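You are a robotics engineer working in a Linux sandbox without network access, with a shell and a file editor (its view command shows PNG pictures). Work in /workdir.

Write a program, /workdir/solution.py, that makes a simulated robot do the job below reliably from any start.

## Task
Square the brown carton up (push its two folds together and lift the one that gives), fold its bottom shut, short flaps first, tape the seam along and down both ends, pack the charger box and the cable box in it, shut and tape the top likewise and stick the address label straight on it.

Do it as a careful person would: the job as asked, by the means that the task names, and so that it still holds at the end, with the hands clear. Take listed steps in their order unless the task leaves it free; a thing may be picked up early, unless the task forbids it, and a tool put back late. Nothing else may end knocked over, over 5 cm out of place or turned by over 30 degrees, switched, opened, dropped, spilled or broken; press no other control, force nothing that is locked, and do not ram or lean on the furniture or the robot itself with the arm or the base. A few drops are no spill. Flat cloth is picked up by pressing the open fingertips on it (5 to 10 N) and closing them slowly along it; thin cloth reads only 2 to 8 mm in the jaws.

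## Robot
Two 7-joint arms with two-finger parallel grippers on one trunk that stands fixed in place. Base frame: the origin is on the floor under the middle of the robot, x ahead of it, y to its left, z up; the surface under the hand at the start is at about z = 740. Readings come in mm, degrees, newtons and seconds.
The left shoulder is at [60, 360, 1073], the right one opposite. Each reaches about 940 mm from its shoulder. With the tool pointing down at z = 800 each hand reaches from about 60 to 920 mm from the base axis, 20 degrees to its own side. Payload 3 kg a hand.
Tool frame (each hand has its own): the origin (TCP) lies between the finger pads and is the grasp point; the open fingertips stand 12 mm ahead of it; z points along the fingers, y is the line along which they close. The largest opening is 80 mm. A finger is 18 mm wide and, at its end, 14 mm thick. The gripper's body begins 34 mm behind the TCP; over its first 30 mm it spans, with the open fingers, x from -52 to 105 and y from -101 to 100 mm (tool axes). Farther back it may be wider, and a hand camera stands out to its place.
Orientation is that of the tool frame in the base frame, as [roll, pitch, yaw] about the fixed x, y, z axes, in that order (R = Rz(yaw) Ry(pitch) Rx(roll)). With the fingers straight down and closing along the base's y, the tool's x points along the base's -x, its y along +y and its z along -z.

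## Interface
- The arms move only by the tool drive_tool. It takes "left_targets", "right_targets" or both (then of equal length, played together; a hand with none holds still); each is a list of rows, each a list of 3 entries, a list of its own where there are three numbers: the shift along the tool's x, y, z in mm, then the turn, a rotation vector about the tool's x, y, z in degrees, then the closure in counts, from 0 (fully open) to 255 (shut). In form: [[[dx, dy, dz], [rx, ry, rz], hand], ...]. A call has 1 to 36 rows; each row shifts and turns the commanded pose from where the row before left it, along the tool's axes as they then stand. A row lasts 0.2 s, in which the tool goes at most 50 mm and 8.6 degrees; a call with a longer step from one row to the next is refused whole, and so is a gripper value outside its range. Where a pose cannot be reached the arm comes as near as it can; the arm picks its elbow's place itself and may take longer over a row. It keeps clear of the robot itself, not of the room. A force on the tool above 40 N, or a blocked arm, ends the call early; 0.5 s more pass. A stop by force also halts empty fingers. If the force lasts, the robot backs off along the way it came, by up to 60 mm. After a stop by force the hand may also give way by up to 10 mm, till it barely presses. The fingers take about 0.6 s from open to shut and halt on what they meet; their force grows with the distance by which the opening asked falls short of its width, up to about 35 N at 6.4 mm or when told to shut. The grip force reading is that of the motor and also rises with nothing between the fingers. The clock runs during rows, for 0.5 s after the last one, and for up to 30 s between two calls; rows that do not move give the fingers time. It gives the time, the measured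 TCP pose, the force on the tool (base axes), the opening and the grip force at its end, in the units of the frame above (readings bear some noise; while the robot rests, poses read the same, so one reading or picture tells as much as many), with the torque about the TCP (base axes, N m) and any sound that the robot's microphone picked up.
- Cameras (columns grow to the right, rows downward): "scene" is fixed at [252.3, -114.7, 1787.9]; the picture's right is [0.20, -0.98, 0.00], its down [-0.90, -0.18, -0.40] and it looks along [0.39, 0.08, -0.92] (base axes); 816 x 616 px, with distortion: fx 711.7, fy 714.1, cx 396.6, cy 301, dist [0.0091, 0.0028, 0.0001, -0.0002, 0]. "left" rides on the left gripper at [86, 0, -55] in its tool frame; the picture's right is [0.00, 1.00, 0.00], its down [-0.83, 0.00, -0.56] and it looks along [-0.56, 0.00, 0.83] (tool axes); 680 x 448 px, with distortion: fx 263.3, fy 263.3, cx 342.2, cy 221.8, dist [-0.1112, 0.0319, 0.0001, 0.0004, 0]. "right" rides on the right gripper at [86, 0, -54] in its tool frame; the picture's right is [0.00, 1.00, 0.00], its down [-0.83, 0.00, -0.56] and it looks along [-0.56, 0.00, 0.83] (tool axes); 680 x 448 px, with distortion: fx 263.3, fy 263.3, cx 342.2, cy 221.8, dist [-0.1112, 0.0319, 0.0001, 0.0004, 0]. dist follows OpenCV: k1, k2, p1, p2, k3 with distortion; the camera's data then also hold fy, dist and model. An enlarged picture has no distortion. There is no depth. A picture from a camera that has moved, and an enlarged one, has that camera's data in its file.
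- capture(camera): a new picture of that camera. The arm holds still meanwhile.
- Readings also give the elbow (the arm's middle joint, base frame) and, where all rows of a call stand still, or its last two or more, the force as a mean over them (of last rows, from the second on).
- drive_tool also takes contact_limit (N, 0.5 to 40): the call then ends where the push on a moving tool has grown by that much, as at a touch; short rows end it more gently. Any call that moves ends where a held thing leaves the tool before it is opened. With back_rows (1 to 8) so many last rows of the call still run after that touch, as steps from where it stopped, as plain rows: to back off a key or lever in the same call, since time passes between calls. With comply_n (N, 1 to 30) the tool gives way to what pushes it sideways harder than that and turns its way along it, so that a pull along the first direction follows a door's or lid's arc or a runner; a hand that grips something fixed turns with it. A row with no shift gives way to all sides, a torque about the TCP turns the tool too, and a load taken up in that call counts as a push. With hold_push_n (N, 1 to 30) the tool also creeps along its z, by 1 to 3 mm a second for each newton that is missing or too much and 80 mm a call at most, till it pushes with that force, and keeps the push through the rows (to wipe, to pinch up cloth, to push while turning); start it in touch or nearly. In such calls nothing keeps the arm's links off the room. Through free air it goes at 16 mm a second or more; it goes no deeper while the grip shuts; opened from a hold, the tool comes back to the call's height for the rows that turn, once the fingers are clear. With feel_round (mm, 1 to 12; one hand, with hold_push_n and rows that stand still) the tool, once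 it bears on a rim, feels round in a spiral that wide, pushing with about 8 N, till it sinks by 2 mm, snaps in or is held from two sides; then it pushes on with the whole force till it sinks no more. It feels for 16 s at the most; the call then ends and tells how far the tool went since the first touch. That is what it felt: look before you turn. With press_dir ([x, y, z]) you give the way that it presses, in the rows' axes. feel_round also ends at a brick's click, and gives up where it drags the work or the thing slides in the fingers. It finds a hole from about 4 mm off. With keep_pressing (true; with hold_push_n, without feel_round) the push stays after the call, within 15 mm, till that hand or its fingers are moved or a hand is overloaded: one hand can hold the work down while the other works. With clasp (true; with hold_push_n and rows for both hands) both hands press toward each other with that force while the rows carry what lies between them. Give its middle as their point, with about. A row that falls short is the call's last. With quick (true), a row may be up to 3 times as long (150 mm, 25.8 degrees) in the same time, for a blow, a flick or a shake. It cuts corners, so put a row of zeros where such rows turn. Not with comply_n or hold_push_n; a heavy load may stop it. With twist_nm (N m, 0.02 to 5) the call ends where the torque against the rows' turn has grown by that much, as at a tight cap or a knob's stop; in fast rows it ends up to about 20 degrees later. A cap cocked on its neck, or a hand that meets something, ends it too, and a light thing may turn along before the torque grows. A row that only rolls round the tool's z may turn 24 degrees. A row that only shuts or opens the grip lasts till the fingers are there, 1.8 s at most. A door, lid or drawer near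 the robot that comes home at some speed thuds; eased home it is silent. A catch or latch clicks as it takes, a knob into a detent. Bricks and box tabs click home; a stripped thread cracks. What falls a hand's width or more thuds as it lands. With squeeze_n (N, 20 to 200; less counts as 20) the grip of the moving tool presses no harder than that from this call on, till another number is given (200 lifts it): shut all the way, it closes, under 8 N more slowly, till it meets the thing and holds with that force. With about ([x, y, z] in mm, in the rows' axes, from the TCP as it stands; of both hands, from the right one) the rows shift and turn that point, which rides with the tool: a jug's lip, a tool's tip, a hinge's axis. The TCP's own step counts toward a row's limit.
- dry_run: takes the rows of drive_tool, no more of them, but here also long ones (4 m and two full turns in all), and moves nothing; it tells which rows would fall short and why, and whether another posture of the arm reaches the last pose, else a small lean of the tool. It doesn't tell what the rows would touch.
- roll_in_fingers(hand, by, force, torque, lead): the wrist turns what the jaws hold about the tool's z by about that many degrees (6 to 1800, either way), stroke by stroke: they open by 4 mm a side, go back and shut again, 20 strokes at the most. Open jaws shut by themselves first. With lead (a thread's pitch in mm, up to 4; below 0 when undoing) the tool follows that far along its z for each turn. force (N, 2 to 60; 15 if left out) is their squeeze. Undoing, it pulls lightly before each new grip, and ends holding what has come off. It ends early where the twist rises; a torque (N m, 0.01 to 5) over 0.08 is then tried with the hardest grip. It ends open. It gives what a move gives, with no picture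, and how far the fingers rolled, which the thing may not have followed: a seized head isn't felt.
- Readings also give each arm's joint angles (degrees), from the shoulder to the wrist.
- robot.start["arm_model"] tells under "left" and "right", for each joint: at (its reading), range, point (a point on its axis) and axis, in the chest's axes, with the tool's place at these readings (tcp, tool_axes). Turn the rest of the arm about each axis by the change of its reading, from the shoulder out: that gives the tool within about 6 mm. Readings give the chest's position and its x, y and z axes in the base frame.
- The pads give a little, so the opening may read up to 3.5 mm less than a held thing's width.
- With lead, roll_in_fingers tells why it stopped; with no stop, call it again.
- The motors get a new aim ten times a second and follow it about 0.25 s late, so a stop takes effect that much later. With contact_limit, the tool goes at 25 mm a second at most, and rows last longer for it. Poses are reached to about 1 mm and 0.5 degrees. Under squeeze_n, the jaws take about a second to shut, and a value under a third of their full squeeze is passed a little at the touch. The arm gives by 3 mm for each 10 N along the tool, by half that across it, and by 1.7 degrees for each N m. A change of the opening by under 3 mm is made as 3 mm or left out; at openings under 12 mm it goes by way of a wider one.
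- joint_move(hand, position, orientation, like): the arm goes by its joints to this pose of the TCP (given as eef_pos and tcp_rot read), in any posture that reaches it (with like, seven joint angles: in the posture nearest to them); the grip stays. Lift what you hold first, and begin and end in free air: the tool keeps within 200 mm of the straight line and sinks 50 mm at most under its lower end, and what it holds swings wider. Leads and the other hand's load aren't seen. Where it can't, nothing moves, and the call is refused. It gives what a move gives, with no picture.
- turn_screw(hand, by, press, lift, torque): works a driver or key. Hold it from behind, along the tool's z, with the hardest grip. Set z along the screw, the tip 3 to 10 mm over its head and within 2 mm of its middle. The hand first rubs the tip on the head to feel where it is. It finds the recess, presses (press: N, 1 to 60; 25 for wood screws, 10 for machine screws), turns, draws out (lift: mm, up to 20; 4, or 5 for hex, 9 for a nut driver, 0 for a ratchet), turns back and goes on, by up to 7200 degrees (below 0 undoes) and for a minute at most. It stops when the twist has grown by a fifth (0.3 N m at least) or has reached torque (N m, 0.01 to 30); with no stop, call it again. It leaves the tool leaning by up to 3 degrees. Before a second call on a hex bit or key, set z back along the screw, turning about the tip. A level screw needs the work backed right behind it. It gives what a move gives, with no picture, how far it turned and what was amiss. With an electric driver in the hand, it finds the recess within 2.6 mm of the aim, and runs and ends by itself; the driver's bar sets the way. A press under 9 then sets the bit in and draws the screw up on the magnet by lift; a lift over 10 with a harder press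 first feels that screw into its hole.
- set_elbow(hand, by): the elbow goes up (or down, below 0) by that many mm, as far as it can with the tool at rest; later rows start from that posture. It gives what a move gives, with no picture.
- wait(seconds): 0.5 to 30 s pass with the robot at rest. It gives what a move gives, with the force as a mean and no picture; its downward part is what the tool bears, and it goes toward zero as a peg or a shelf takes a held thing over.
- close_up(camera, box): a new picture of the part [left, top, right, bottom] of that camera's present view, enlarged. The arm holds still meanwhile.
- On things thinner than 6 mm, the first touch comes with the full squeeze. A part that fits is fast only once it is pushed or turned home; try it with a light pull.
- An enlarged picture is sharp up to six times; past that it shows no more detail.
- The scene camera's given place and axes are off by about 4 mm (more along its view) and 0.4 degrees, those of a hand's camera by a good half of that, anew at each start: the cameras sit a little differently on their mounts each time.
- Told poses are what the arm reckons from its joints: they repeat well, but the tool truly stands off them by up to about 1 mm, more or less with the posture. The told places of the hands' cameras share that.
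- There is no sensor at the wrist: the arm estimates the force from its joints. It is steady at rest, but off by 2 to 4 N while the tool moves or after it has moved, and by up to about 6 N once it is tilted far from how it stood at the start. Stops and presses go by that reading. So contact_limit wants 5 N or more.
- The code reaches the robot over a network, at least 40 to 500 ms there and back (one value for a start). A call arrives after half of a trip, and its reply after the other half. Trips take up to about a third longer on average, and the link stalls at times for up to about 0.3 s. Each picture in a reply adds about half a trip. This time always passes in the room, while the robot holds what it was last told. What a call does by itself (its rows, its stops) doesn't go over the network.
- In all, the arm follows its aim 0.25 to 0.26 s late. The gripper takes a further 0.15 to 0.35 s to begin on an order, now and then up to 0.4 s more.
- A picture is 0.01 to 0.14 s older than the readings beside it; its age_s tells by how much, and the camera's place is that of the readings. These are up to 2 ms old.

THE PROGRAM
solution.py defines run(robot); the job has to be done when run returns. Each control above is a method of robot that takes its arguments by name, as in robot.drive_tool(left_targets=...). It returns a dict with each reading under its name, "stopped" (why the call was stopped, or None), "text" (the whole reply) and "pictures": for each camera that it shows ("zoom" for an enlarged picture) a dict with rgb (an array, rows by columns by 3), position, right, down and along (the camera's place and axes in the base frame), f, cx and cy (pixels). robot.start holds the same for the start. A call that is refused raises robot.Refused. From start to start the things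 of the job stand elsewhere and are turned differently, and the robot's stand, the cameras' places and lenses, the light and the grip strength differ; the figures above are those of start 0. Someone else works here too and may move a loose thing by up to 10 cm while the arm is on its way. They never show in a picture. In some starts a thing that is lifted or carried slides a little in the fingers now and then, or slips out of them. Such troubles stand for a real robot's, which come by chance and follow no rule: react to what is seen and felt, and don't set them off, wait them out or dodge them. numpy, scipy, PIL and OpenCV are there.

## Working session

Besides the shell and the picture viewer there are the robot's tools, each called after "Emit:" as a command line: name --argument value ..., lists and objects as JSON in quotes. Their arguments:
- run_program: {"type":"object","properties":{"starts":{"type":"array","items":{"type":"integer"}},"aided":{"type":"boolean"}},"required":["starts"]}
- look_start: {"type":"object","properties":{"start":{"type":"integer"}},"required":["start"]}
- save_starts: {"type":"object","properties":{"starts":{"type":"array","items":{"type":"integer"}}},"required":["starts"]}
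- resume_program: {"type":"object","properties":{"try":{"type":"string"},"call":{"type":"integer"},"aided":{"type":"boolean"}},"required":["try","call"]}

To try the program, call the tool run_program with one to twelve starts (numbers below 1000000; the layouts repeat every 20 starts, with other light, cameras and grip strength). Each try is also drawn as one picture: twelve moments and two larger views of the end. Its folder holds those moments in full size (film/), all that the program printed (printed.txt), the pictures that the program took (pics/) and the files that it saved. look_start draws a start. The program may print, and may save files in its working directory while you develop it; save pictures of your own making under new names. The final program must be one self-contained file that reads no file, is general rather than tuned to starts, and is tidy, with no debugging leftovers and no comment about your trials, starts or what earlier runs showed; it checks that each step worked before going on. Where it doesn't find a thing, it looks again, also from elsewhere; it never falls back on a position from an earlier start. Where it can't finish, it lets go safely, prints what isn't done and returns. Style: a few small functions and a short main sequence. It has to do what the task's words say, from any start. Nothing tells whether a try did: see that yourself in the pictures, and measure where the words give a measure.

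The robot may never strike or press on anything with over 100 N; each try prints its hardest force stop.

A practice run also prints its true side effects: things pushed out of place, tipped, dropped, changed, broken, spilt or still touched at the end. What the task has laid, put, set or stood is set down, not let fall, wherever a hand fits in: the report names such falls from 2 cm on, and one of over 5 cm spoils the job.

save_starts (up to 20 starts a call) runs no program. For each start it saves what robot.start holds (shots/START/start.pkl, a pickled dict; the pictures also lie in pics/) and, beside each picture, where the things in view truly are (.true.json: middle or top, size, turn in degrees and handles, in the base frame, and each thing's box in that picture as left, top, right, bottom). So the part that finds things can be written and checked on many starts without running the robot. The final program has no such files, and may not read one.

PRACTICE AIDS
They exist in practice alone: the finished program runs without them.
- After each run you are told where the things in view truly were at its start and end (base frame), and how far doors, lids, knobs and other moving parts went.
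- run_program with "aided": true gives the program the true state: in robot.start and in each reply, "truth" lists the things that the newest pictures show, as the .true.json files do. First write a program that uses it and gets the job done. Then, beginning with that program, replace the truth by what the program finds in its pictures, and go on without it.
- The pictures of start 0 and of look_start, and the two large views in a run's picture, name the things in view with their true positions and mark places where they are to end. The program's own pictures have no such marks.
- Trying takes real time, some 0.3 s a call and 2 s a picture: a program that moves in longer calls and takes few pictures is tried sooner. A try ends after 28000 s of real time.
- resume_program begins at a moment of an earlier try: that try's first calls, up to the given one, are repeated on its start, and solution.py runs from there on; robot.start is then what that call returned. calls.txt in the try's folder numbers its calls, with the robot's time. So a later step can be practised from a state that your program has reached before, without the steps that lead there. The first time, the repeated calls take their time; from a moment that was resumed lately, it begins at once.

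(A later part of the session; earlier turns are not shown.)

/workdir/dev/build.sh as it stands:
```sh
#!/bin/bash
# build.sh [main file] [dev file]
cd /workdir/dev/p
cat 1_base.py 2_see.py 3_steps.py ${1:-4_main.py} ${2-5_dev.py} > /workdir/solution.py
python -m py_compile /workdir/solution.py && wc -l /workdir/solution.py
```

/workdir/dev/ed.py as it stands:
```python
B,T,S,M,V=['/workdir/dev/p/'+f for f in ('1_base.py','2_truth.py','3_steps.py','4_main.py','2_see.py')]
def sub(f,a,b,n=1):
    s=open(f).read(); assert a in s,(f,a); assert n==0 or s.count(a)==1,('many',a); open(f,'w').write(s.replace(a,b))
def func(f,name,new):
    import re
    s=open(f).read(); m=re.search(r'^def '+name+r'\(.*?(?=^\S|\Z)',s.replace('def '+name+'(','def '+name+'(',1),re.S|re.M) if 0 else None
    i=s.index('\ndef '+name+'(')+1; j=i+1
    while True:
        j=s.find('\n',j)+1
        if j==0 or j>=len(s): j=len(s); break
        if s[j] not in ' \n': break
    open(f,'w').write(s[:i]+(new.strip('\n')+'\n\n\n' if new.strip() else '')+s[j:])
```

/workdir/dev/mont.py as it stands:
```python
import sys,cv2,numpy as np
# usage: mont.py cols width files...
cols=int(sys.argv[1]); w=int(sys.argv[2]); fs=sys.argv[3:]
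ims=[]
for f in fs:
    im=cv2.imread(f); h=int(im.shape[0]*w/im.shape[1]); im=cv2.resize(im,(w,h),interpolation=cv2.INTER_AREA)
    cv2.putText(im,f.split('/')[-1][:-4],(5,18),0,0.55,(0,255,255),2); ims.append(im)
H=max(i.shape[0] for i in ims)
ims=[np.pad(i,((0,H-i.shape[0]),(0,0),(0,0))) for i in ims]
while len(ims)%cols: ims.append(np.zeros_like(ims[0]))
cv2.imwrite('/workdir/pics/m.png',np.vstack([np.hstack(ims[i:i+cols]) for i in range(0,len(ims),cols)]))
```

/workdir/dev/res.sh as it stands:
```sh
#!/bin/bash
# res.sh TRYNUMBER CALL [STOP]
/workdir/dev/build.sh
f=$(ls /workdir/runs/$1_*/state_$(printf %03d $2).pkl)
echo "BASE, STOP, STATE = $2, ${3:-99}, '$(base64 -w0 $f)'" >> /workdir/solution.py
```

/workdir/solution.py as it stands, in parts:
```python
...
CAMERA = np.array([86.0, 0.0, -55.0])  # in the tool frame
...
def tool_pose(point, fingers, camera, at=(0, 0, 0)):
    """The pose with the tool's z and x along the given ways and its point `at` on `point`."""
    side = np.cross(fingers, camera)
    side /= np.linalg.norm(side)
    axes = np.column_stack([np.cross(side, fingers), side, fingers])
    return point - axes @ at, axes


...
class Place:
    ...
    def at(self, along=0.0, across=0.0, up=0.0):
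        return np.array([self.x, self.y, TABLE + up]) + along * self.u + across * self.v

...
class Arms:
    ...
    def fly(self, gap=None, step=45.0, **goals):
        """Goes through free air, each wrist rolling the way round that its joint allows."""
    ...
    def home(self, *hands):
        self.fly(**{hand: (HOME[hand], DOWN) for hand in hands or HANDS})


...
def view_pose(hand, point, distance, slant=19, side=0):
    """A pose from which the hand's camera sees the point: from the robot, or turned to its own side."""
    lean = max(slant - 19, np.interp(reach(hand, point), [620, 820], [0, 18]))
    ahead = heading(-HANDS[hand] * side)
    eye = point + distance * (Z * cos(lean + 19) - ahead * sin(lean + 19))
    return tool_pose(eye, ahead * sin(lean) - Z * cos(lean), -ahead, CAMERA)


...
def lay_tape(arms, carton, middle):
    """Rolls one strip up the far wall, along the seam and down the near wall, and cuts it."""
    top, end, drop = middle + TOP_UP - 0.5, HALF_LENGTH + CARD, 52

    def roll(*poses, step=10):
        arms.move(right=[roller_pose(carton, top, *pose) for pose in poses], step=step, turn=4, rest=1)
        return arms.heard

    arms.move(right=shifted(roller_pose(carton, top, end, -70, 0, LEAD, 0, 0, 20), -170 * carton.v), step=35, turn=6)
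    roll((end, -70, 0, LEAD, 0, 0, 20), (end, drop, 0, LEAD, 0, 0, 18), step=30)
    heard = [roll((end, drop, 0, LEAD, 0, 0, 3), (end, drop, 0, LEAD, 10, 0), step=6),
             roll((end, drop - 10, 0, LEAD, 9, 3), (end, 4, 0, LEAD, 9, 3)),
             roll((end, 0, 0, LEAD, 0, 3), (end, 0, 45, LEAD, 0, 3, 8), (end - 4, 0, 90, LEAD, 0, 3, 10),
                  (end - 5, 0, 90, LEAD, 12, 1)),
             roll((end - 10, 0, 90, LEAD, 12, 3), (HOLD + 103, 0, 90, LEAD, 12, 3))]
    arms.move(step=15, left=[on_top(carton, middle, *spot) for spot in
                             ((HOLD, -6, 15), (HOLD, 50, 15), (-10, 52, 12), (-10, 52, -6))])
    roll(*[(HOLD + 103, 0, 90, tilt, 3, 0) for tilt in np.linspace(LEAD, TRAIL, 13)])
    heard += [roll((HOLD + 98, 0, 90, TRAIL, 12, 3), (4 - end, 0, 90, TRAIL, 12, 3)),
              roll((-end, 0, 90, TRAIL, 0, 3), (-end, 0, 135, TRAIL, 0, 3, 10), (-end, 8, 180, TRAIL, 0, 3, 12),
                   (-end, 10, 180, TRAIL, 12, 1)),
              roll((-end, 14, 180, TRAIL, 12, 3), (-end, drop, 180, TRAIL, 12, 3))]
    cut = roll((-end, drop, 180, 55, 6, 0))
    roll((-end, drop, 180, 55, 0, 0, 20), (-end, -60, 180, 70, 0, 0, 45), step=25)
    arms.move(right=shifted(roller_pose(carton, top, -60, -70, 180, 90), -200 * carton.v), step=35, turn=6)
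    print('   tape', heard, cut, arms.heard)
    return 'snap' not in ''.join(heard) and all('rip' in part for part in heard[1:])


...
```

```bash
cd /workdir; sed -n '/^== 9/,/^== 10/p' runs/043_start9/log.txt | cut -c1-150 | sed -n '9,15p'; sed -n '/^== 14/,/^== 16/p' runs/043_start9/log.txt | cut -c1-150; ls runs/043_start9/pics/*zoom*png; python dev/mont.py 3 560 runs/043_start9/pics/*zoom*.png $(ls runs/043_start9/pics/*_left.png | sed -n '2p;9p;11p;12p;13p')
```

```text
#115 t262 lay_tape:770 R[450,-56,1065] F[1,0,4] T[-0.0,-0.8,0.2] o22 heard: rip
#116 t263 lay_tape:770 R[446,-56,1060] F[1,-1,6] T[-0.1,-0.9,0.2] o22
#117 t267 lay_tape:771 R[292,-76,1053] F[1,0,6] T[-0.1,-1.0,0.0] o23 heard: rip, rip, rip
#118 t270 lay_tape:772 R[294,-76,1046] F[-6,-3,-4] T[-0.1,0.7,-0.3] o22 heard: rip
#119 t272 lay_tape:774 R[293,-76,1004] F[-3,-1,-2] T[-0.1,0.6,-0.0] o22
#120 t274 lay_tape:775 R[348,-70,1039] F[-5,-3,-4] T[-0.2,0.9,-0.1] o22 heard: rip, snap
#121 t276 lay_tape:776 R[345,-70,1165] F[0,-1,-3] T[-0.0,0.0,0.1] o22
== 14 packing the charger box @170
#171 t392 look:883 L[444,-40,1204] F[-1,-1,-1] T[0.1,-0.2,-0.1] o0
#173 t396 look:883 L[539,263,975] F[0,-2,-1] T[0.2,0.0,0.1] o0
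#175 t399 pick_box:412 L[578,262,886] F[-3,-1,-3] T[-0.0,-0.1,0.0] o76
#176 t400 pick_box:413 L[578,261,777] F[-3,-1,-1] T[0.0,-0.2,0.1] o76
#177 t402 pick_box:414 L[578,262,777] F[-2,-1,-1] T[0.0,-0.1,0.0] o51
#178 t404 pick_box:417 L[578,262,907] F[-3,-1,-2] T[0.1,-0.2,0.0] o51
#179 t405 pack_box:474 L[578,262,1036] F[-2,-1,0] T[0.0,-0.3,-0.0] o51
#180 t408 pack_box:475 L[510,-41,1008] F[-2,0,-3] T[0.0,-0.2,0.1] o51
#181 t412 pack_box:476 L[510,-42,808] F[0,1,-1] T[-0.1,0.0,0.1] o51
#182 t413 pack_box:477 L[510,-42,808] F[0,1,0] T[-0.1,0.0,0.1] o66
#183 t415 pack_box:478 L[510,-42,978] F[-1,-1,-3] T[0.0,-0.2,0.1] o66
== 15 packing the cable box @183
#184 t417 look:883 L[444,-40,1205] F[-2,-2,-1] T[0.0,-0.1,-0.0] o66
#186 t420 look:883 L[414,264,969] F[-2,-1,-1] T[0.1,-0.3,0.1] o66
#188 t422 pick_box:412 L[442,264,877] F[-1,-1,0] T[0.1,-0.1,0.2] o73
#189 t424 pick_box:413 L[442,263,767] F[-1,-1,-1] T[0.1,-0.2,0.0] o73
#190 t426 pick_box:414 L[442,264,767] F[-2,0,-2] T[-0.0,-0.3,0.0] o46
#191 t428 pick_box:417 L[442,264,896] F[0,0,-1] T[-0.1,-0.0,0.0] o46
#192 t429 pack_box:474 L[442,265,1026] F[-2,-1,-2] T[0.0,-0.2,0.1] o46
#193 t431 pack_box:475 L[509,-42,1011] F[-1,1,-2] T[-0.1,-0.2,0.0] o46
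#194 t434 pack_box:476 L[510,-42,812] F[-3,0,0] T[0.0,-0.3,0.1] o46
#195 t435 pack_box:477 L[510,-42,812] F[-3,0,0] T[0.0,-0.3,0.1] o62
#196 t437 pack_box:478 L[510,-41,983] F[-2,-1,-2] T[-0.1,-0.1,0.1] o62
== 16 folding the short top flaps @196
runs/043_start9/pics/165_zoom.png
```

View /workdir/pics/m.png

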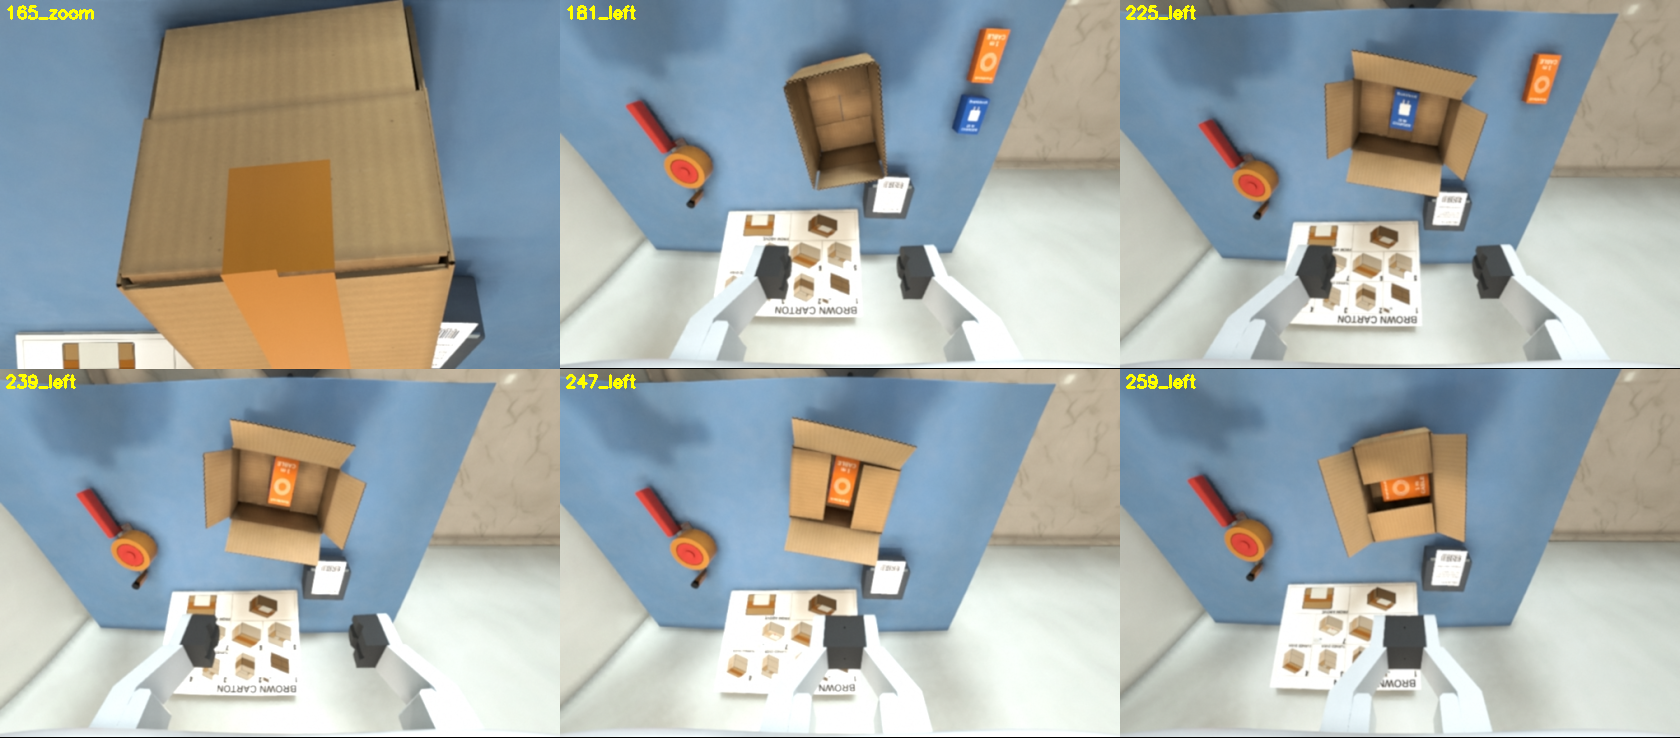

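```bash
cd /workdir/dev; python - <<'E'
from ed import *
sub(S,"(-10, 52, -6))","(-10, 52, -9))")
E
cat > p/6_peek.py <<'E'
def peek(arms, seen, middle, top=False):
    c=seen['carton']
    tgt=c.at(-103,0,middle+20); arms.fly(left=view_pose('left',tgt,230,50)); arms.robot.close_up(camera='left',box=[220,60,460,240])
    tgt=c.at(103,0,middle+20); eye=tgt+c.u*110+Z*220+c.v*40; f=(tgt-eye)/np.linalg.norm(tgt-eye)
    arms.fly(left=tool_pose(tgt+c.u*90+Z*230,-Z,X,CAMERA)); arms.robot.close_up(camera='left',box=[220,60,460,240])
    if top:
        arms.fly(left=view_pose('left',c.at(up=107),300)); arms.robot.close_up(camera='left',box=[180,20,500,280])
    arms.home('left')
E
./res.sh 043 222; cat p/6_peek.py >> ../solution.py; echo "JOB.append(('peek',peek,TOP_UP,True))" >> ../solution.py
```

```text
920 /workdir/solution.py
```

Emit:
resume_program --try "043_start9" --call 222 --aided true

```text
start 9: the program ran to its end; ended at 510 s after 5 calls; force stops 3, the hardest at 46 N; side effects: pc carton right top is still touched; picture: runs/044_start9/film.png
truly, at the start (base frame, mm): brown carton middle [564.0, -154.0, 742.0], turned -123.0 degrees; charger box middle [603.0, 125.0, 758.0], turned 133.0 degrees; brown carton inside top [527.0, -130.0, 813.0], turned -123.0 degrees; cable box middle [490.0, 240.0, 753.0], turned -102.0 degrees; address label middle [748.0, 83.0, 815.0], turned -93.0 degrees; brown carton back wall middle [489.0, -271.0, 751.0], turned to 178.0 degrees (shut 90.0, open 0.0); brown carton back bottom flap middle [416.0, -225.0, 751.0], turned to 0.0 degrees (shut 90.0, open 0.0); brown carton right wall middle [473.0, -297.0, 744.0], turned to 2.0 degrees (shut 90.0, open 0.0); brown carton left wall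 middle [581.0, -128.0, 748.0], turned to 2.0 degrees (shut 90.0, open 0.0); brown carton right bottom flap middle [403.0, -252.0, 744.0], turned to -0.0 degrees (shut 90.0, open 0.0); brown carton front bottom flap middle [492.0, -107.0, 742.0], turned to 0.0 degrees (shut 90.0, open 0.0); brown carton back top flap middle [562.0, -318.0, 751.0], turned to 0.0 degrees (shut 90.0, open 0.0); brown carton left bottom flap middle [511.0, -84.0, 748.0], turned to 0.0 degrees (shut 90.0, open 0.0); brown carton right top flap middle [542.0, -341.0, 744.0], turned to -0.0 degrees (shut 90.0, open 0.0); brown carton front top flap middle [637.0, -200.0, 742.0], turned to 0.0 degrees (shut 90.0, open 0.0); brown carton left top flap middle [650.0, -173.0, 748.0], turned to 0.0 degrees (shut 90.0, open 0.0)
truly, at the end (base frame, mm): brown carton middle [407.0, 64.0, 793.0], turned 6.0 degrees; address label middle [748.0, 83.0, 815.0], turned -93.0 degrees; brown carton right top flap middle [533.0, 6.0, 872.0], turned to -24.5 degrees (shut 90.0, open 0.0); brown carton back top flap middle [430.0, -97.0, 873.0], turned to -32.1 degrees (shut 90.0, open 0.0); brown carton right wall middle [519.0, 3.0, 792.0], turned to 87.3 degrees (shut 90.0, open 0.0); brown carton back wall middle [428.0, -78.0, 793.0], turned to 92.7 degrees (shut 90.0, open 0.0); brown carton right bottom flap middle [483.0, -2.0, 746.0], turned to 89.8 degrees (shut 90.0, open 0.0); brown carton back bottom flap middle [424.0, -43.0, 742.0], turned to 89.9 degrees (shut 90.0, open 0.0); brown carton front top flap middle [405.0, 87.0, 870.0], turned to -41.3 degrees (shut 90.0, open 0.0); brown carton left top flap middle [335.0, -15.0, 870.0], turned to 32.3 degrees (shut 90.0, open 0.0); brown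 carton front bottom flap middle [410.0, 29.0, 742.0], turned to 90.2 degrees (shut 90.0, open 0.0); red tape gun middle [652.0, -478.0, 769.0], turned 14.0 degrees; brown carton left bottom flap middle [351.0, -12.0, 746.0], turned to 89.8 degrees (shut 90.0, open 0.0); brown carton left wall middle [316.0, -18.0, 793.0], turned to 87.3 degrees (shut 90.0, open 0.0); label feeder middle [774.0, 82.0, 777.0], turned -93.0 degrees
truly, parts that move: brown carton back wall turns from 90 (shut) to 0 (open) degrees: 178 at the start, 92.6 to 178 on the way, 92.7 at the end; brown carton back bottom flap turns from 90 (shut) to 0 (open) degrees: 0 at the start, 0 to 90.4 on the way, 89.9 at the end; brown carton right wall turns from 90 (shut) to 0 (open) degrees: 2 at the start, 2 to 87.3 on the way, 87.3 at the end; brown carton left wall turns from 90 (shut) to 0 (open) degrees: 2 at the start, 2 to 87.3 on the way, 87.3 at the end; brown carton right bottom flap turns from 90 (shut) to 0 (open) degrees: -0 at the start, -0 to 91.2 on the way, 89.8 at the end; brown carton front bottom flap turns from 90 (shut) to 0 (open) degrees: 0 at the start, 0 to 90.4 on the way, 90.2 at the end; brown carton back top flap turns from 90 (shut) to 0 (open) degrees: 0 at the start, -54.5 to 1.2 on the way, -32.1 at the end; brown carton left bottom flap turns from 90 (shut) to 0 (open) degrees: 0 at the start, 0 to 90.7 on the way, 89.8 at the end
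== 19 pick_gun @222
#224 t504 r gun 650,-479,15 (0.3)
HITCH ['pick_gun:726'] the tape gun is not in the jaws
```

```bash
cd /workdir; cat runs/044_start9/log.txt; paste runs/043_start9/calls.txt runs/044_start9/calls.txt | awk '{d=$6-$2; if (NR==1|| (d-p>0.15||p-d>0.15)) print; p=d}' | head -30; wc -l runs/04[1-4]_start9/calls.txt; paste runs/042_start9/calls.txt runs/043_start9/calls.txt | sed -n '99,110p'
```

```text
== 19 taking the tape gun again @222
#223 t504 look:883 R[612,-410,1188] F[-2,1,0] T[-0.1,0.0,0.1] o0
#225 t506 pick_gun:722 R[602,-493,1015] F[-1,1,0] T[-0.1,0.1,0.0] o70
#226 t508 pick_gun:723 R[607,-521,928] F[0,-1,0] T[0.2,0.1,0.0] o70
#227 t510 pick_gun:724 R[607,-520,928] F[0,-1,0] T[0.2,0.2,0.0] o0
1 2.0 s drive_tool	1 2.0 s drive_tool
123 279.7 s drive_tool	123 280.5 s drive_tool
128 293.4 s drive_tool	128 294.3 s drive_tool
130 298.9 s drive_tool	130 300.6 s drive_tool
136 310.1 s drive_tool	136 311.6 s drive_tool
143 328.7 s drive_tool	143 330.4 s drive_tool
144 331.1 s drive_tool	144 333.5 s drive_tool
147 337.9 s drive_tool	147 339.7 s drive_tool
148 341.1 s drive_tool	148 343.4 s drive_tool
159 366.2 s drive_tool	159 368.3 s drive_tool
165 379.9 s drive_tool	165 381.9 s drive_tool
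169 390.1 s drive_tool	169 393.0 s drive_tool
171 392.0 s drive_tool	171 395.7 s drive_tool
173 396.0 s drive_tool	173 398.9 s drive_tool
175 398.6 s drive_tool	175 400.7 s drive_tool
178 404.2 s drive_tool	178 406.0 s drive_tool
180 408.1 s drive_tool	180 409.1 s drive_tool
181 411.6 s drive_tool	181 411.9 s drive_tool
182 413.4 s drive_tool	182 414.0 s drive_tool
191 427.6 s drive_tool	191 428.1 s drive_tool
192 428.8 s drive_tool	192 429.5 s drive_tool
193 430.7 s drive_tool	193 432.2 s drive_tool
195 435.4 s drive_tool	195 438.8 s drive_tool
199 443.2 s drive_tool	199 446.4 s drive_tool
200 445.1 s drive_tool	200 447.8 s drive_tool
201 452.7 s drive_tool	201 452.5 s drive_tool
206 463.9 s drive_tool	206 464.3 s drive_tool
207 466.9 s drive_tool	207 467.1 s drive_tool
209 472.0 s drive_tool	209 471.4 s drive_tool
211 477.4 s drive_tool	211 477.4 s drive_tool
  131 runs/041_start9/calls.txt
  147 runs/042_start9/calls.txt
  222 runs/043_start9/calls.txt
  227 runs/044_start9/calls.txt
  727 total
99 220.5 s drive_tool	99 220.5 s drive_tool
100 224.1 s drive_tool	100 224.1 s drive_tool
101 224.9 s drive_tool	101 224.9 s drive_tool
102 226.7 s drive_tool	102 226.7 s drive_tool
103 226.7 s capture	103 226.7 s capture
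104 228.4 s drive_tool	104 228.4 s drive_tool
105 230.4 s drive_tool	105 230.4 s drive_tool
106 232.7 s drive_tool	106 232.7 s drive_tool
107 235.5 s drive_tool	107 235.5 s drive_tool
108 240.3 s drive_tool	108 240.3 s drive_tool
109 243.2 s drive_tool	109 243.2 s drive_tool
110 245.2 s drive_tool	110 245.2 s drive_tool
```

View /workdir/runs/044_start9/film.png

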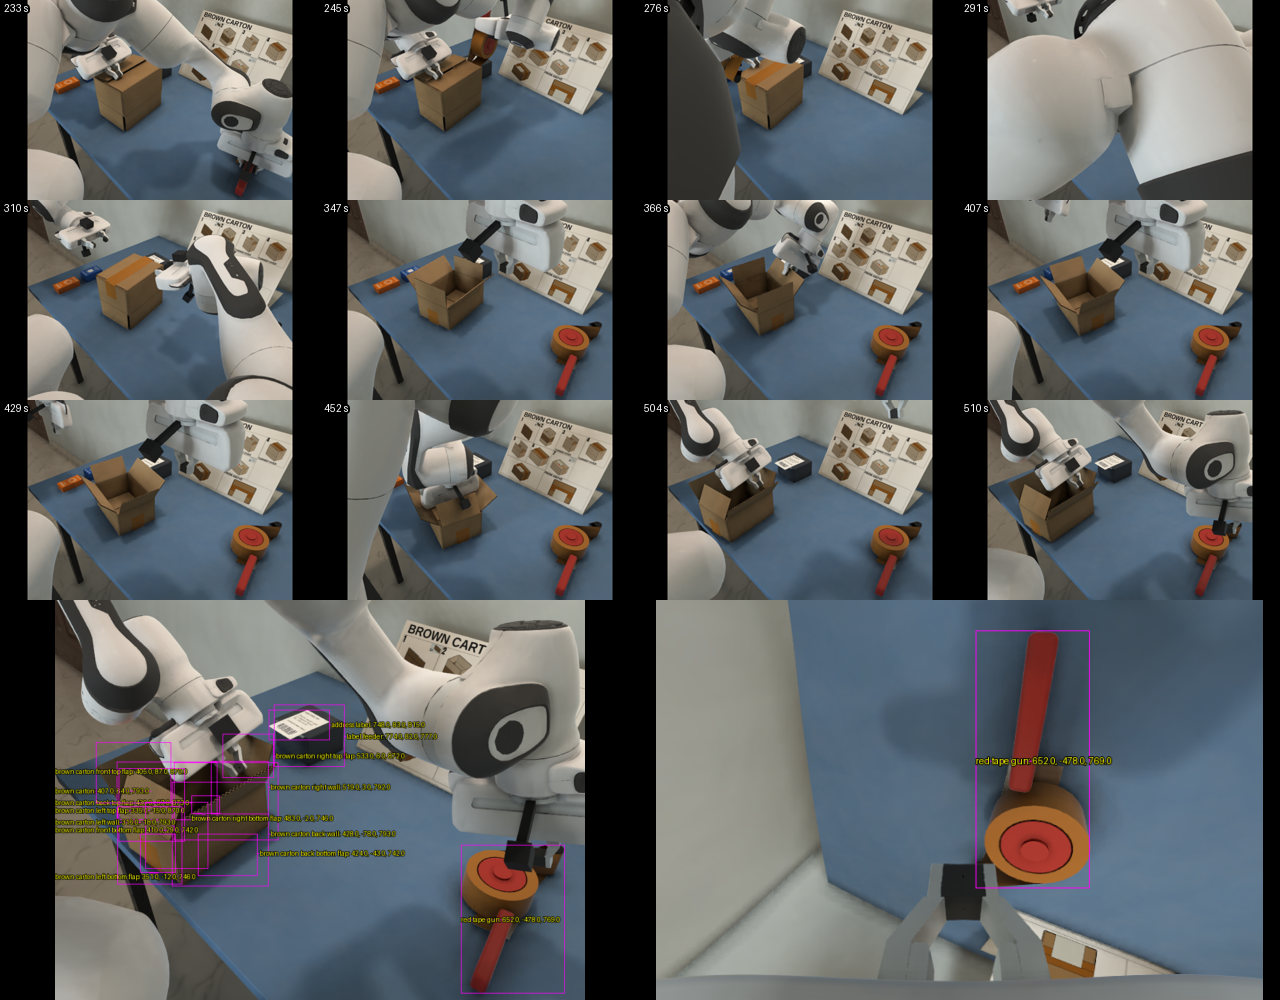

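```bash
cd /workdir/dev; ./build.sh; cat p/6_peek.py >> ../solution.py; echo "JOB.append(('peek',peek,TOP_UP,True))" >> ../solution.py; python mock.py q 0 2>&1 | tail -5
```

```text
920 /workdir/solution.py
sol:168: UserWarning: Gimbal lock detected. Setting third angle to zero since it is not possible to uniquely determine all angles.
layout 0 time 635
  stand_bottom_up 0 left m7 575 [ 515.  163. 1048.] [ 35.  20. -40. 120.  75. 114. 112.] tab37 feed71 board237
  stand_bottom_up 0 right m7 569 [ 394. -161. 1036.] [ 25. -35.  -2. 167.  82.  37.  19.] tab37 feed270 board286
  tape_seam 0 right m0 772 [ 275.  -77. 1050.] [ 83. -60. -64. 174.  79.  34. -20.] tab69 feed146 board22
```

Emit:
run_program --starts '[0,1,2]' --aided true

```text
start 0: the program ran to its end; ended at 385 s after 158 calls; force stops 0; side effects: none; picture: runs/045_start0/film.png
truly, at the start (base frame, mm): charger box middle [569.0, 279.0, 758.0], turned 1.0 degrees; brown carton inside top [663.0, 0.0, 813.0], turned -174.0 degrees; cable box middle [619.0, 157.0, 753.0], turned -54.0 degrees; address label middle [745.0, 169.0, 815.0], turned -89.0 degrees; brown carton back top flap middle [537.0, -145.0, 751.0], turned to 0.0 degrees (shut 90.0, open 0.0); brown carton right top flap middle [507.0, -144.0, 744.0], turned to -0.0 degrees (shut 90.0, open 0.0); red tape gun middle [570.0, -416.0, 769.0], turned 28.0 degrees; brown carton front top flap middle [676.0, -130.0, 742.0], turned to 0.0 degrees (shut 90.0, open 0.0); brown carton back wall middle [528.0, -59.0, 751.0], turned to 178.0 degrees (shut 90.0, open 0.0); brown carton left top flap middle [706.0, -123.0, 748.0], turned to 0.0 degrees (shut 90.0, open 0.0); brown carton right wall middle [498.0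, -62.0, 744.0], turned to 2.0 degrees (shut 90.0, open 0.0); brown carton left wall middle [698.0, -41.0, 748.0], turned to 2.0 degrees (shut 90.0, open 0.0); brown carton back bottom flap middle [520.0, 27.0, 751.0], turned to 0.0 degrees (shut 90.0, open 0.0); brown carton right bottom flap middle [490.0, 20.0, 744.0], turned to -0.0 degrees (shut 90.0, open 0.0); brown carton front bottom flap middle [659.0, 41.0, 742.0], turned to 0.0 degrees (shut 90.0, open 0.0); brown carton left bottom flap middle [689.0, 41.0, 748.0], turned to 0.0 degrees (shut 90.0, open 0.0)
truly, at the end (base frame, mm): brown carton middle [436.0, -25.0, 792.0], turned 80.0 degrees; charger box middle [415.0, 262.0, 758.0], turned 90.0 degrees; brown carton inside top [507.0, -38.0, 748.0], turned 80.0 degrees; cable box middle [548.0, 262.0, 753.0], turned -89.0 degrees; address label middle [745.0, 169.0, 815.0], turned -89.0 degrees; brown carton back top flap middle [601.0, -52.0, 870.0], turned to -41.3 degrees (shut 90.0, open 0.0); brown carton back wall middle [578.0, -48.0, 792.0], turned to 91.4 degrees (shut 90.0, open 0.0); brown carton left top flap middle [489.0, -137.0, 875.0], turned to -0.0 degrees (shut 90.0, open 0.0); brown carton right top flap middle [525.0, 64.0, 875.0], turned to -0.0 degrees (shut 90.0, open 0.0); brown carton back bottom flap middle [543.0, -41.0, 742.0], turned to 90.2 degrees (shut 90.0, open 0.0); brown carton left wall middle [489.0, -137.0, 792.0], turned to 88.6 degrees (shut 90.0, open 0.0); brown carton right wall middle [526.0, 64.0, 792.0], turned to 88.6 degrees (shut 90.0, open 0.0); brown carton left bottom flap middle [495.0, -101.0, 746.0], turned to 90.0 degrees (shut 90.0, open 0.0); brown carton right bottom flap middle [520.0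, 29.0, 746.0], turned to 90.0 degrees (shut 90.0, open 0.0); brown carton front top flap middle [413.0, -21.0, 869.0], turned to -42.2 degrees (shut 90.0, open 0.0); brown carton front bottom flap middle [471.0, -31.0, 742.0], turned to 90.3 degrees (shut 90.0, open 0.0)
truly, parts that move: brown carton back top flap turns from 90 (shut) to 0 (open) degrees: 0 at the start, -43 to 2.4 on the way, -41.3 at the end; brown carton right top flap turns from 90 (shut) to 0 (open) degrees: -0 at the start, -0 to -0 on the way, -0 at the end; brown carton front top flap turns from 90 (shut) to 0 (open) degrees: 0 at the start, -42.4 to 1.2 on the way, -42.2 at the end; brown carton back wall turns from 90 (shut) to 0 (open) degrees: 178 at the start, 45 to 178 on the way, 91.4 at the end; brown carton left top flap turns from 90 (shut) to 0 (open) degrees: 0 at the start, 0 to 0 on the way, -0 at the end; brown carton right wall turns from 90 (shut) to 0 (open) degrees: 2 at the start, 2 to 135 on the way, 88.6 at the end; brown carton left wall turns from 90 (shut) to 0 (open) degrees: 2 at the start, 2 to 135 on the way, 88.6 at the end; brown carton back bottom flap turns from 90 (shut) to 0 (open) degrees: 0 at the start, -59.2 to 90.6 on the way, 90.2 at the end
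== 0 clear_the_middle @4
#6 t9 l charger 566,275,91 (0.7)
#16 t28 l cable 618,153,36 (0.4)
== 1 check_cameras @25
#27 t47 r flat 596,-49,-174 (0.8)
#33 t65 r flat 468,-105,-100 (0.3)
#35 t67 r flat 469,-105,-101 (0.7)
#38 t73 l flat 466,-107,-101 (0.6)
#40 t77 l flat 470,-112,-101 (0.7)
cal left [-0.2  3.7  0. ]
#43 t84 r flat 472,-109,-101 (0.8)
#45 t88 r flat 470,-105,-101 (0.7)
cal right [-2.8 -1.   0. ]
== 2 square_up @45
#47 t89 r flat 472,-105,-101 (0.7)
#58 t127 r tube 489,-33,-102,89 (1.8)
== 3 stand_bottom_up @58
#68 t155 l open 455,-24,78,7,2 (1.6)
== 4 spread_flaps @68
#74 t175 l open 452,-24,76,-41,2 (1.2)
== 5 fold_short_flaps @74
#76 t177 l open 452,-24,76,-41,3 (1.3)
== 6 swing @81
#83 t199 l open 452,-25,75,-41,30 (0.7)
#94 t223 l open 535,-42,7,-41,50 (0.8)
== 7 fold_long_flaps @94
== 8 pick_gun @100
#102 t244 r gun 572,-415,29 (0.5)
== 9 tape_seam @106
   tape ['heard: rip', 'heard: rip', 'heard: rip', '', 'heard: rip, rip', 'heard: rip, rip', 'heard: rip'] heard: rip heard: snap
== 10 turn_over @128
#130 t318 l shut 427,-56,8 (0.6)
#132 t320 l shut 430,-56,9 (1.3)
#143 t350 l open 427,-56,8,3,6 (1.0)
== 11 spread_flaps @143
#149 t366 l open 425,-57,8,-40,5 (0.6)
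== 12 swing @149
#151 t368 l open 425,-56,8,-41,5 (0.6)
HITCH ['swing:676', 'move:156', 'drive:895'] right hand out of reach, approached as far as the arm can: row 1 (row 1: joint 1 at its end (1 is at the shoulder); short by 3.0 mm and 0.0 degrees)

start 1: the program ran to its end; ended at 329 s after 134 calls; force stops 1, the hardest at 40 N; side effects: pc charger is still touched; picture: runs/045_start1/film.png
truly, at the start (base frame, mm): brown carton middle [629.0, -121.0, 742.0], turned -107.0 degrees; charger box middle [653.0, 101.0, 758.0], turned -41.0 degrees; brown carton inside top [586.0, -108.0, 813.0], turned -107.0 degrees; cable box middle [710.0, 241.0, 753.0], turned -124.0 degrees; address label middle [876.0, 153.0, 815.0], turned -79.0 degrees; brown carton back wall middle [588.0, -254.0, 751.0], turned to 178.0 degrees (shut 90.0, open 0.0); brown carton back top flap middle [671.0, -279.0, 751.0], turned to 0.0 degrees (shut 90.0, open 0.0); brown carton back bottom flap middle [506.0, -230.0, 751.0], turned to 0.0 degrees (shut 90.0, open 0.0); red tape gun middle [645.0, -484.0, 769.0], turned 7.0 degrees; brown carton front top flap middle [711.0, -145.0, 742.0], turned to 0.0 degrees (shut 90.0, open 0.0); brown carton left wall middle [637.0, -92.0, 748.0], turned to 2.0 degrees (shut 90.0, open 0.0); brown carton front bottom flap middle [546.0, -96.0, 742.0], turned to 0.0 degrees (shut 90.0, open 0.0); brown carton left top flap middle [716.0, -115.0, 748.0], turned to 0.0 degrees (shut 90.0, open 0.0); brown carton left bottom flap middle [558.0, -68.0, 748.0], turned to 0.0 degrees (shut 90.0, open 0.0); leaflet middle [979.0, -169.0, 873.0], turned -91.0 degrees
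truly, at the end (base frame, mm): brown carton middle [470.0, 120.0, 861.0], turned -172.0 degrees; charger box middle [419.0, 266.0, 758.0], turned -90.0 degrees; brown carton inside top [480.0, 49.0, 906.0], turned -172.0 degrees; cable box middle [544.0, 263.0, 753.0], turned -90.0 degrees; address label middle [876.0, 153.0, 815.0], turned -79.0 degrees; brown carton back wall middle [484.0, -23.0, 861.0], turned to 92.7 degrees (shut 90.0, open 0.0); brown carton back top flap middle [484.0, -23.0, 775.0], turned to -0.2 degrees (shut 90.0, open 0.0); brown carton front top flap middle [470.0, 120.0, 775.0], turned to 0.7 degrees (shut 90.0, open 0.0); brown carton back bottom flap middle [480.0, 5.0, 934.0], turned to 52.3 degrees (shut 90.0, open 0.0); brown carton front bottom flap middle [474.0, 93.0, 935.0], turned to 50.4 degrees (shut 90.0, open 0.0); brown carton right bottom flap middle [412.0, 38.0, 909.0], turned to 88.7 degrees (shut 90.0, open 0.0); brown carton left bottom flap middle [543.0, 59.0, 908.0], turned to 90.6 degrees (shut 90.0, open 0.0); brown carton right wall middle [376.0, 34.0, 861.0], turned to 87.3 degrees (shut 90.0, open 0.0); brown carton left wall middle [578.0, 63.0, 861.0], turned to 87.3 degrees (shut 90.0, open 0.0); brown carton right top flap middle [376.0, 34.0, 779.0], turned to 0.0 degrees (shut 90.0, open 0.0); brown carton left top flap middle [578.0, 63.0, 779.0], turned to -0.0 degrees (shut 90.0, open 0.0)
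truly, parts that move: brown carton back wall turns from 90 (shut) to 0 (open) degrees: 178 at the start, 45 to 178 on the way, 92.7 at the end; brown carton back top flap turns from 90 (shut) to 0 (open) degrees: 0 at the start, -0.3 to 2.3 on the way, -0.2 at the end; brown carton back bottom flap turns from 90 (shut) to 0 (open) degrees: 0 at the start, -59.2 to 90.5 on the way, 52.3 at the end; brown carton front top flap turns from 90 (shut) to 0 (open) degrees: 0 at the start, 0 to 5.5 on the way, 0.7 at the end; brown carton left wall turns from 90 (shut) to 0 (open) degrees: 2 at the start, 2 to 135 on the way, 87.3 at the end; brown carton front bottom flap turns from 90 (shut) to 0 (open) degrees: 0 at the start, -63.6 to 90.4 on the way, 50.4 at the end; brown carton left top flap turns from 90 (shut) to 0 (open) degrees: 0 at the start, 0 to 0 on the way, -0 at the end; brown carton left bottom flap turns from 90 (shut) to 0 (open) degrees: 0 at the start, 0 to 159.5 on the way, 90.6 at the end
== 0 clear_the_middle @4
#6 t10 l charger 653,101,50 (0.2)
#16 t28 l cable 711,239,-34 (0.4)
== 1 check_cameras @25
#27 t49 r flat 608,-186,-107 (0.4)
#33 t61 r flat 473,-111,-104 (0.2)
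#35 t64 r flat 473,-111,-104 (0.4)
#38 t70 l flat 470,-114,-104 (0.4)
#40 t74 l flat 476,-112,-104 (0.4)
cal left [3.4 1.3 0. ]
#43 t81 r flat 476,-114,-105 (0.5)
#45 t85 r flat 474,-111,-104 (0.4)
cal right [-2.2 -0.6  0. ]
== 2 square_up @45
#47 t87 r flat 476,-111,-104 (0.4)
#58 t125 r tube 495,-45,-105,90 (0.7)
== 3 stand_bottom_up @58
#68 t154 l open 452,-31,75,1,1 (0.4)
== 4 spread_flaps @68
#74 t173 l open 450,-30,75,-44,1 (0.3)
== 5 fold_short_flaps @74
#76 t175 l open 450,-30,75,-44,1 (0.3)
== 6 swing @81
#83 t196 l open 449,-30,75,-44,69 (0.2)
#94 t222 l open 534,-41,7,-44,88 (0.5)
== 7 fold_long_flaps @94
== 8 pick_gun @100
#102 t242 r gun 648,-482,8 (0.9)
== 9 tape_seam @106
   tape ['', '', '', '', '', '', '']  
== 10 turn_over @128
#130 t320 l shut 475,50,7 (1.4)
#132 t322 l shut 475,50,8 (1.9)
HITCH ['turn_over:594', 'tip_over:570', 'both:197'] stopped in row 6 (left hand): the force on the tool passed its limit at 40 N (the readings are from after the stop); the commanded pose is now the measured one

start 2: the program ran to its end; ended at 196 s after 79 calls; force stops 0; side effects: pc carton back bottom is still touched; pc carton front bottom is still touched; picture: runs/045_start2/film.png
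truly, at the start (base frame, mm): brown carton middle [507.0, -219.0, 742.0], turned -149.0 degrees; charger box middle [693.0, -116.0, 758.0], turned -159.0 degrees; brown carton inside top [484.0, -181.0, 813.0], turned -149.0 degrees; cable box middle [649.0, 62.0, 753.0], turned 147.0 degrees; address label middle [775.0, 77.0, 815.0], turned -97.0 degrees; brown carton left top flap middle [576.0, -274.0, 748.0], turned to 0.0 degrees (shut 90.0, open 0.0); brown carton left wall middle [533.0, -204.0, 748.0], turned to 2.0 degrees (shut 90.0, open 0.0); brown carton front top flap middle [552.0, -293.0, 742.0], turned to 0.0 degrees (shut 90.0, open 0.0); brown carton back wall middle [388.0, -292.0, 751.0], turned to 178.0 degrees (shut 90.0, open 0.0); brown carton back top flap middle [432.0, -366.0, 751.0], turned to 0.0 degrees (shut 90.0, open 0.0); brown carton left bottom flap middle [490.0, -133.0, 748.0], turned to 0.0 degrees (shut 90.0, open 0.0); brown carton front bottom flap middle [462.0, -146.0, 742.0], turned to 0.0 degrees (shut 90.0, open 0.0); brown carton back bottom flap middle [343.0, -218.0, 751.0], turned to 0.0 degrees (shut 90.0, open 0.0); label feeder middle [801.0, 74.0, 777.0], turned -97.0 degrees; leaflet middle [882.0, -258.0, 873.0], turned -99.0 degrees
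truly, at the end (base frame, mm): brown carton middle [383.0, -10.0, 861.0], turned -102.0 degrees; charger box middle [547.0, 261.0, 758.0], turned -91.0 degrees; brown carton inside top [453.0, -24.0, 906.0], turned -102.0 degrees; cable box middle [420.0, 263.0, 753.0], turned 90.0 degrees; address label middle [775.0, 77.0, 815.0], turned -97.0 degrees; brown carton front bottom flap middle [349.0, -2.0, 921.0], turned to -75.2 degrees (shut 90.0, open 0.0); brown carton back bottom flap middle [550.0, -54.0, 932.0], turned to -56.1 degrees (shut 90.0, open 0.0); brown carton back wall middle [521.0, -48.0, 861.0], turned to 93.9 degrees (shut 90.0, open 0.0); brown carton right bottom flap middle [431.0, -128.0, 944.0], turned to 0.3 degrees (shut 90.0, open 0.0); brown carton left bottom flap middle [473.0, 71.0, 944.0], turned to 0.0 degrees (shut 90.0, open 0.0); brown carton right wall middle [431.0, -129.0, 861.0], turned to 86.1 degrees (shut 90.0, open 0.0); brown carton front top flap middle [383.0, -10.0, 775.0], turned to 0.5 degrees (shut 90.0, open 0.0); brown carton left wall middle [473.0, 71.0, 861.0], turned to 86.1 degrees (shut 90.0, open 0.0); brown carton back top flap middle [521.0, -48.0, 775.0], turned to 0.5 degrees (shut 90.0, open 0.0); brown carton right top flap middle [431.0, -129.0, 779.0], turned to 0.0 degrees (shut 90.0, open 0.0); brown carton left top flap middle [473.0, 71.0, 779.0], turned to 0.0 degrees (shut 90.0, open 0.0)
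truly, parts that move: brown carton left top flap turns from 90 (shut) to 0 (open) degrees: 0 at the start, 0 to 0 on the way, 0 at the end; brown carton left wall turns from 90 (shut) to 0 (open) degrees: 2 at the start, 2 to 135 on the way, 86.1 at the end; brown carton front top flap turns from 90 (shut) to 0 (open) degrees: 0 at the start, 0 to 0.6 on the way, 0.5 at the end; brown carton back wall turns from 90 (shut) to 0 (open) degrees: 178 at the start, 45 to 178 on the way, 93.9 at the end; brown carton back top flap turns from 90 (shut) to 0 (open) degrees: 0 at the start, -0.3 to 0.5 on the way, 0.5 at the end; brown carton left bottom flap turns from 90 (shut) to 0 (open) degrees: 0 at the start, 0 to 0 on the way, 0 at the end; brown carton front bottom flap turns from 90 (shut) to 0 (open) degrees: 0 at the start, -75.3 to 0.1 on the way, -75.2 at the end; brown carton back bottom flap turns from 90 (shut) to 0 (open) degrees: 0 at the start, -56.1 to 0 on the way, -56.1 at the end
== 0 clear_the_middle @4
#6 t11 l cable 648,62,57 (0.2)
#17 t34 r charger 692,-115,111 (0.8)
== 1 check_cameras @27
#29 t60 r flat 449,-253,-149 (1.2)
#35 t79 r flat 473,-113,-106 (1.4)
#37 t82 r flat 473,-112,-106 (1.3)
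#43 t93 r flat 470,-109,-102 (1.3)
#46 t99 l flat 469,-113,-101 (0.5)
#48 t103 l flat 467,-112,-101 (0.5)
cal left [-0.7 -1.3  0. ]
#51 t110 r flat 468,-107,-102 (1.2)
#53 t115 r flat 470,-110,-102 (1.3)
cal right [2.1 0.6 0. ]
== 2 square_up @53
#55 t116 r flat 468,-109,-102 (1.3)
#66 t155 r tube 484,-36,-103,88 (2.2)
== 3 stand_bottom_up @66
#76 t185 l open 453,-29,78,3,2 (0.9)
== 4 spread_flaps @76
HITCH ['spread_flaps:627', 'both:197', 'move:156'] left hand out of reach, approached as far as the arm can: row 9 (row 9: the arm would meet the other arm; short by 20.0 mm and 0.0 degrees)
```

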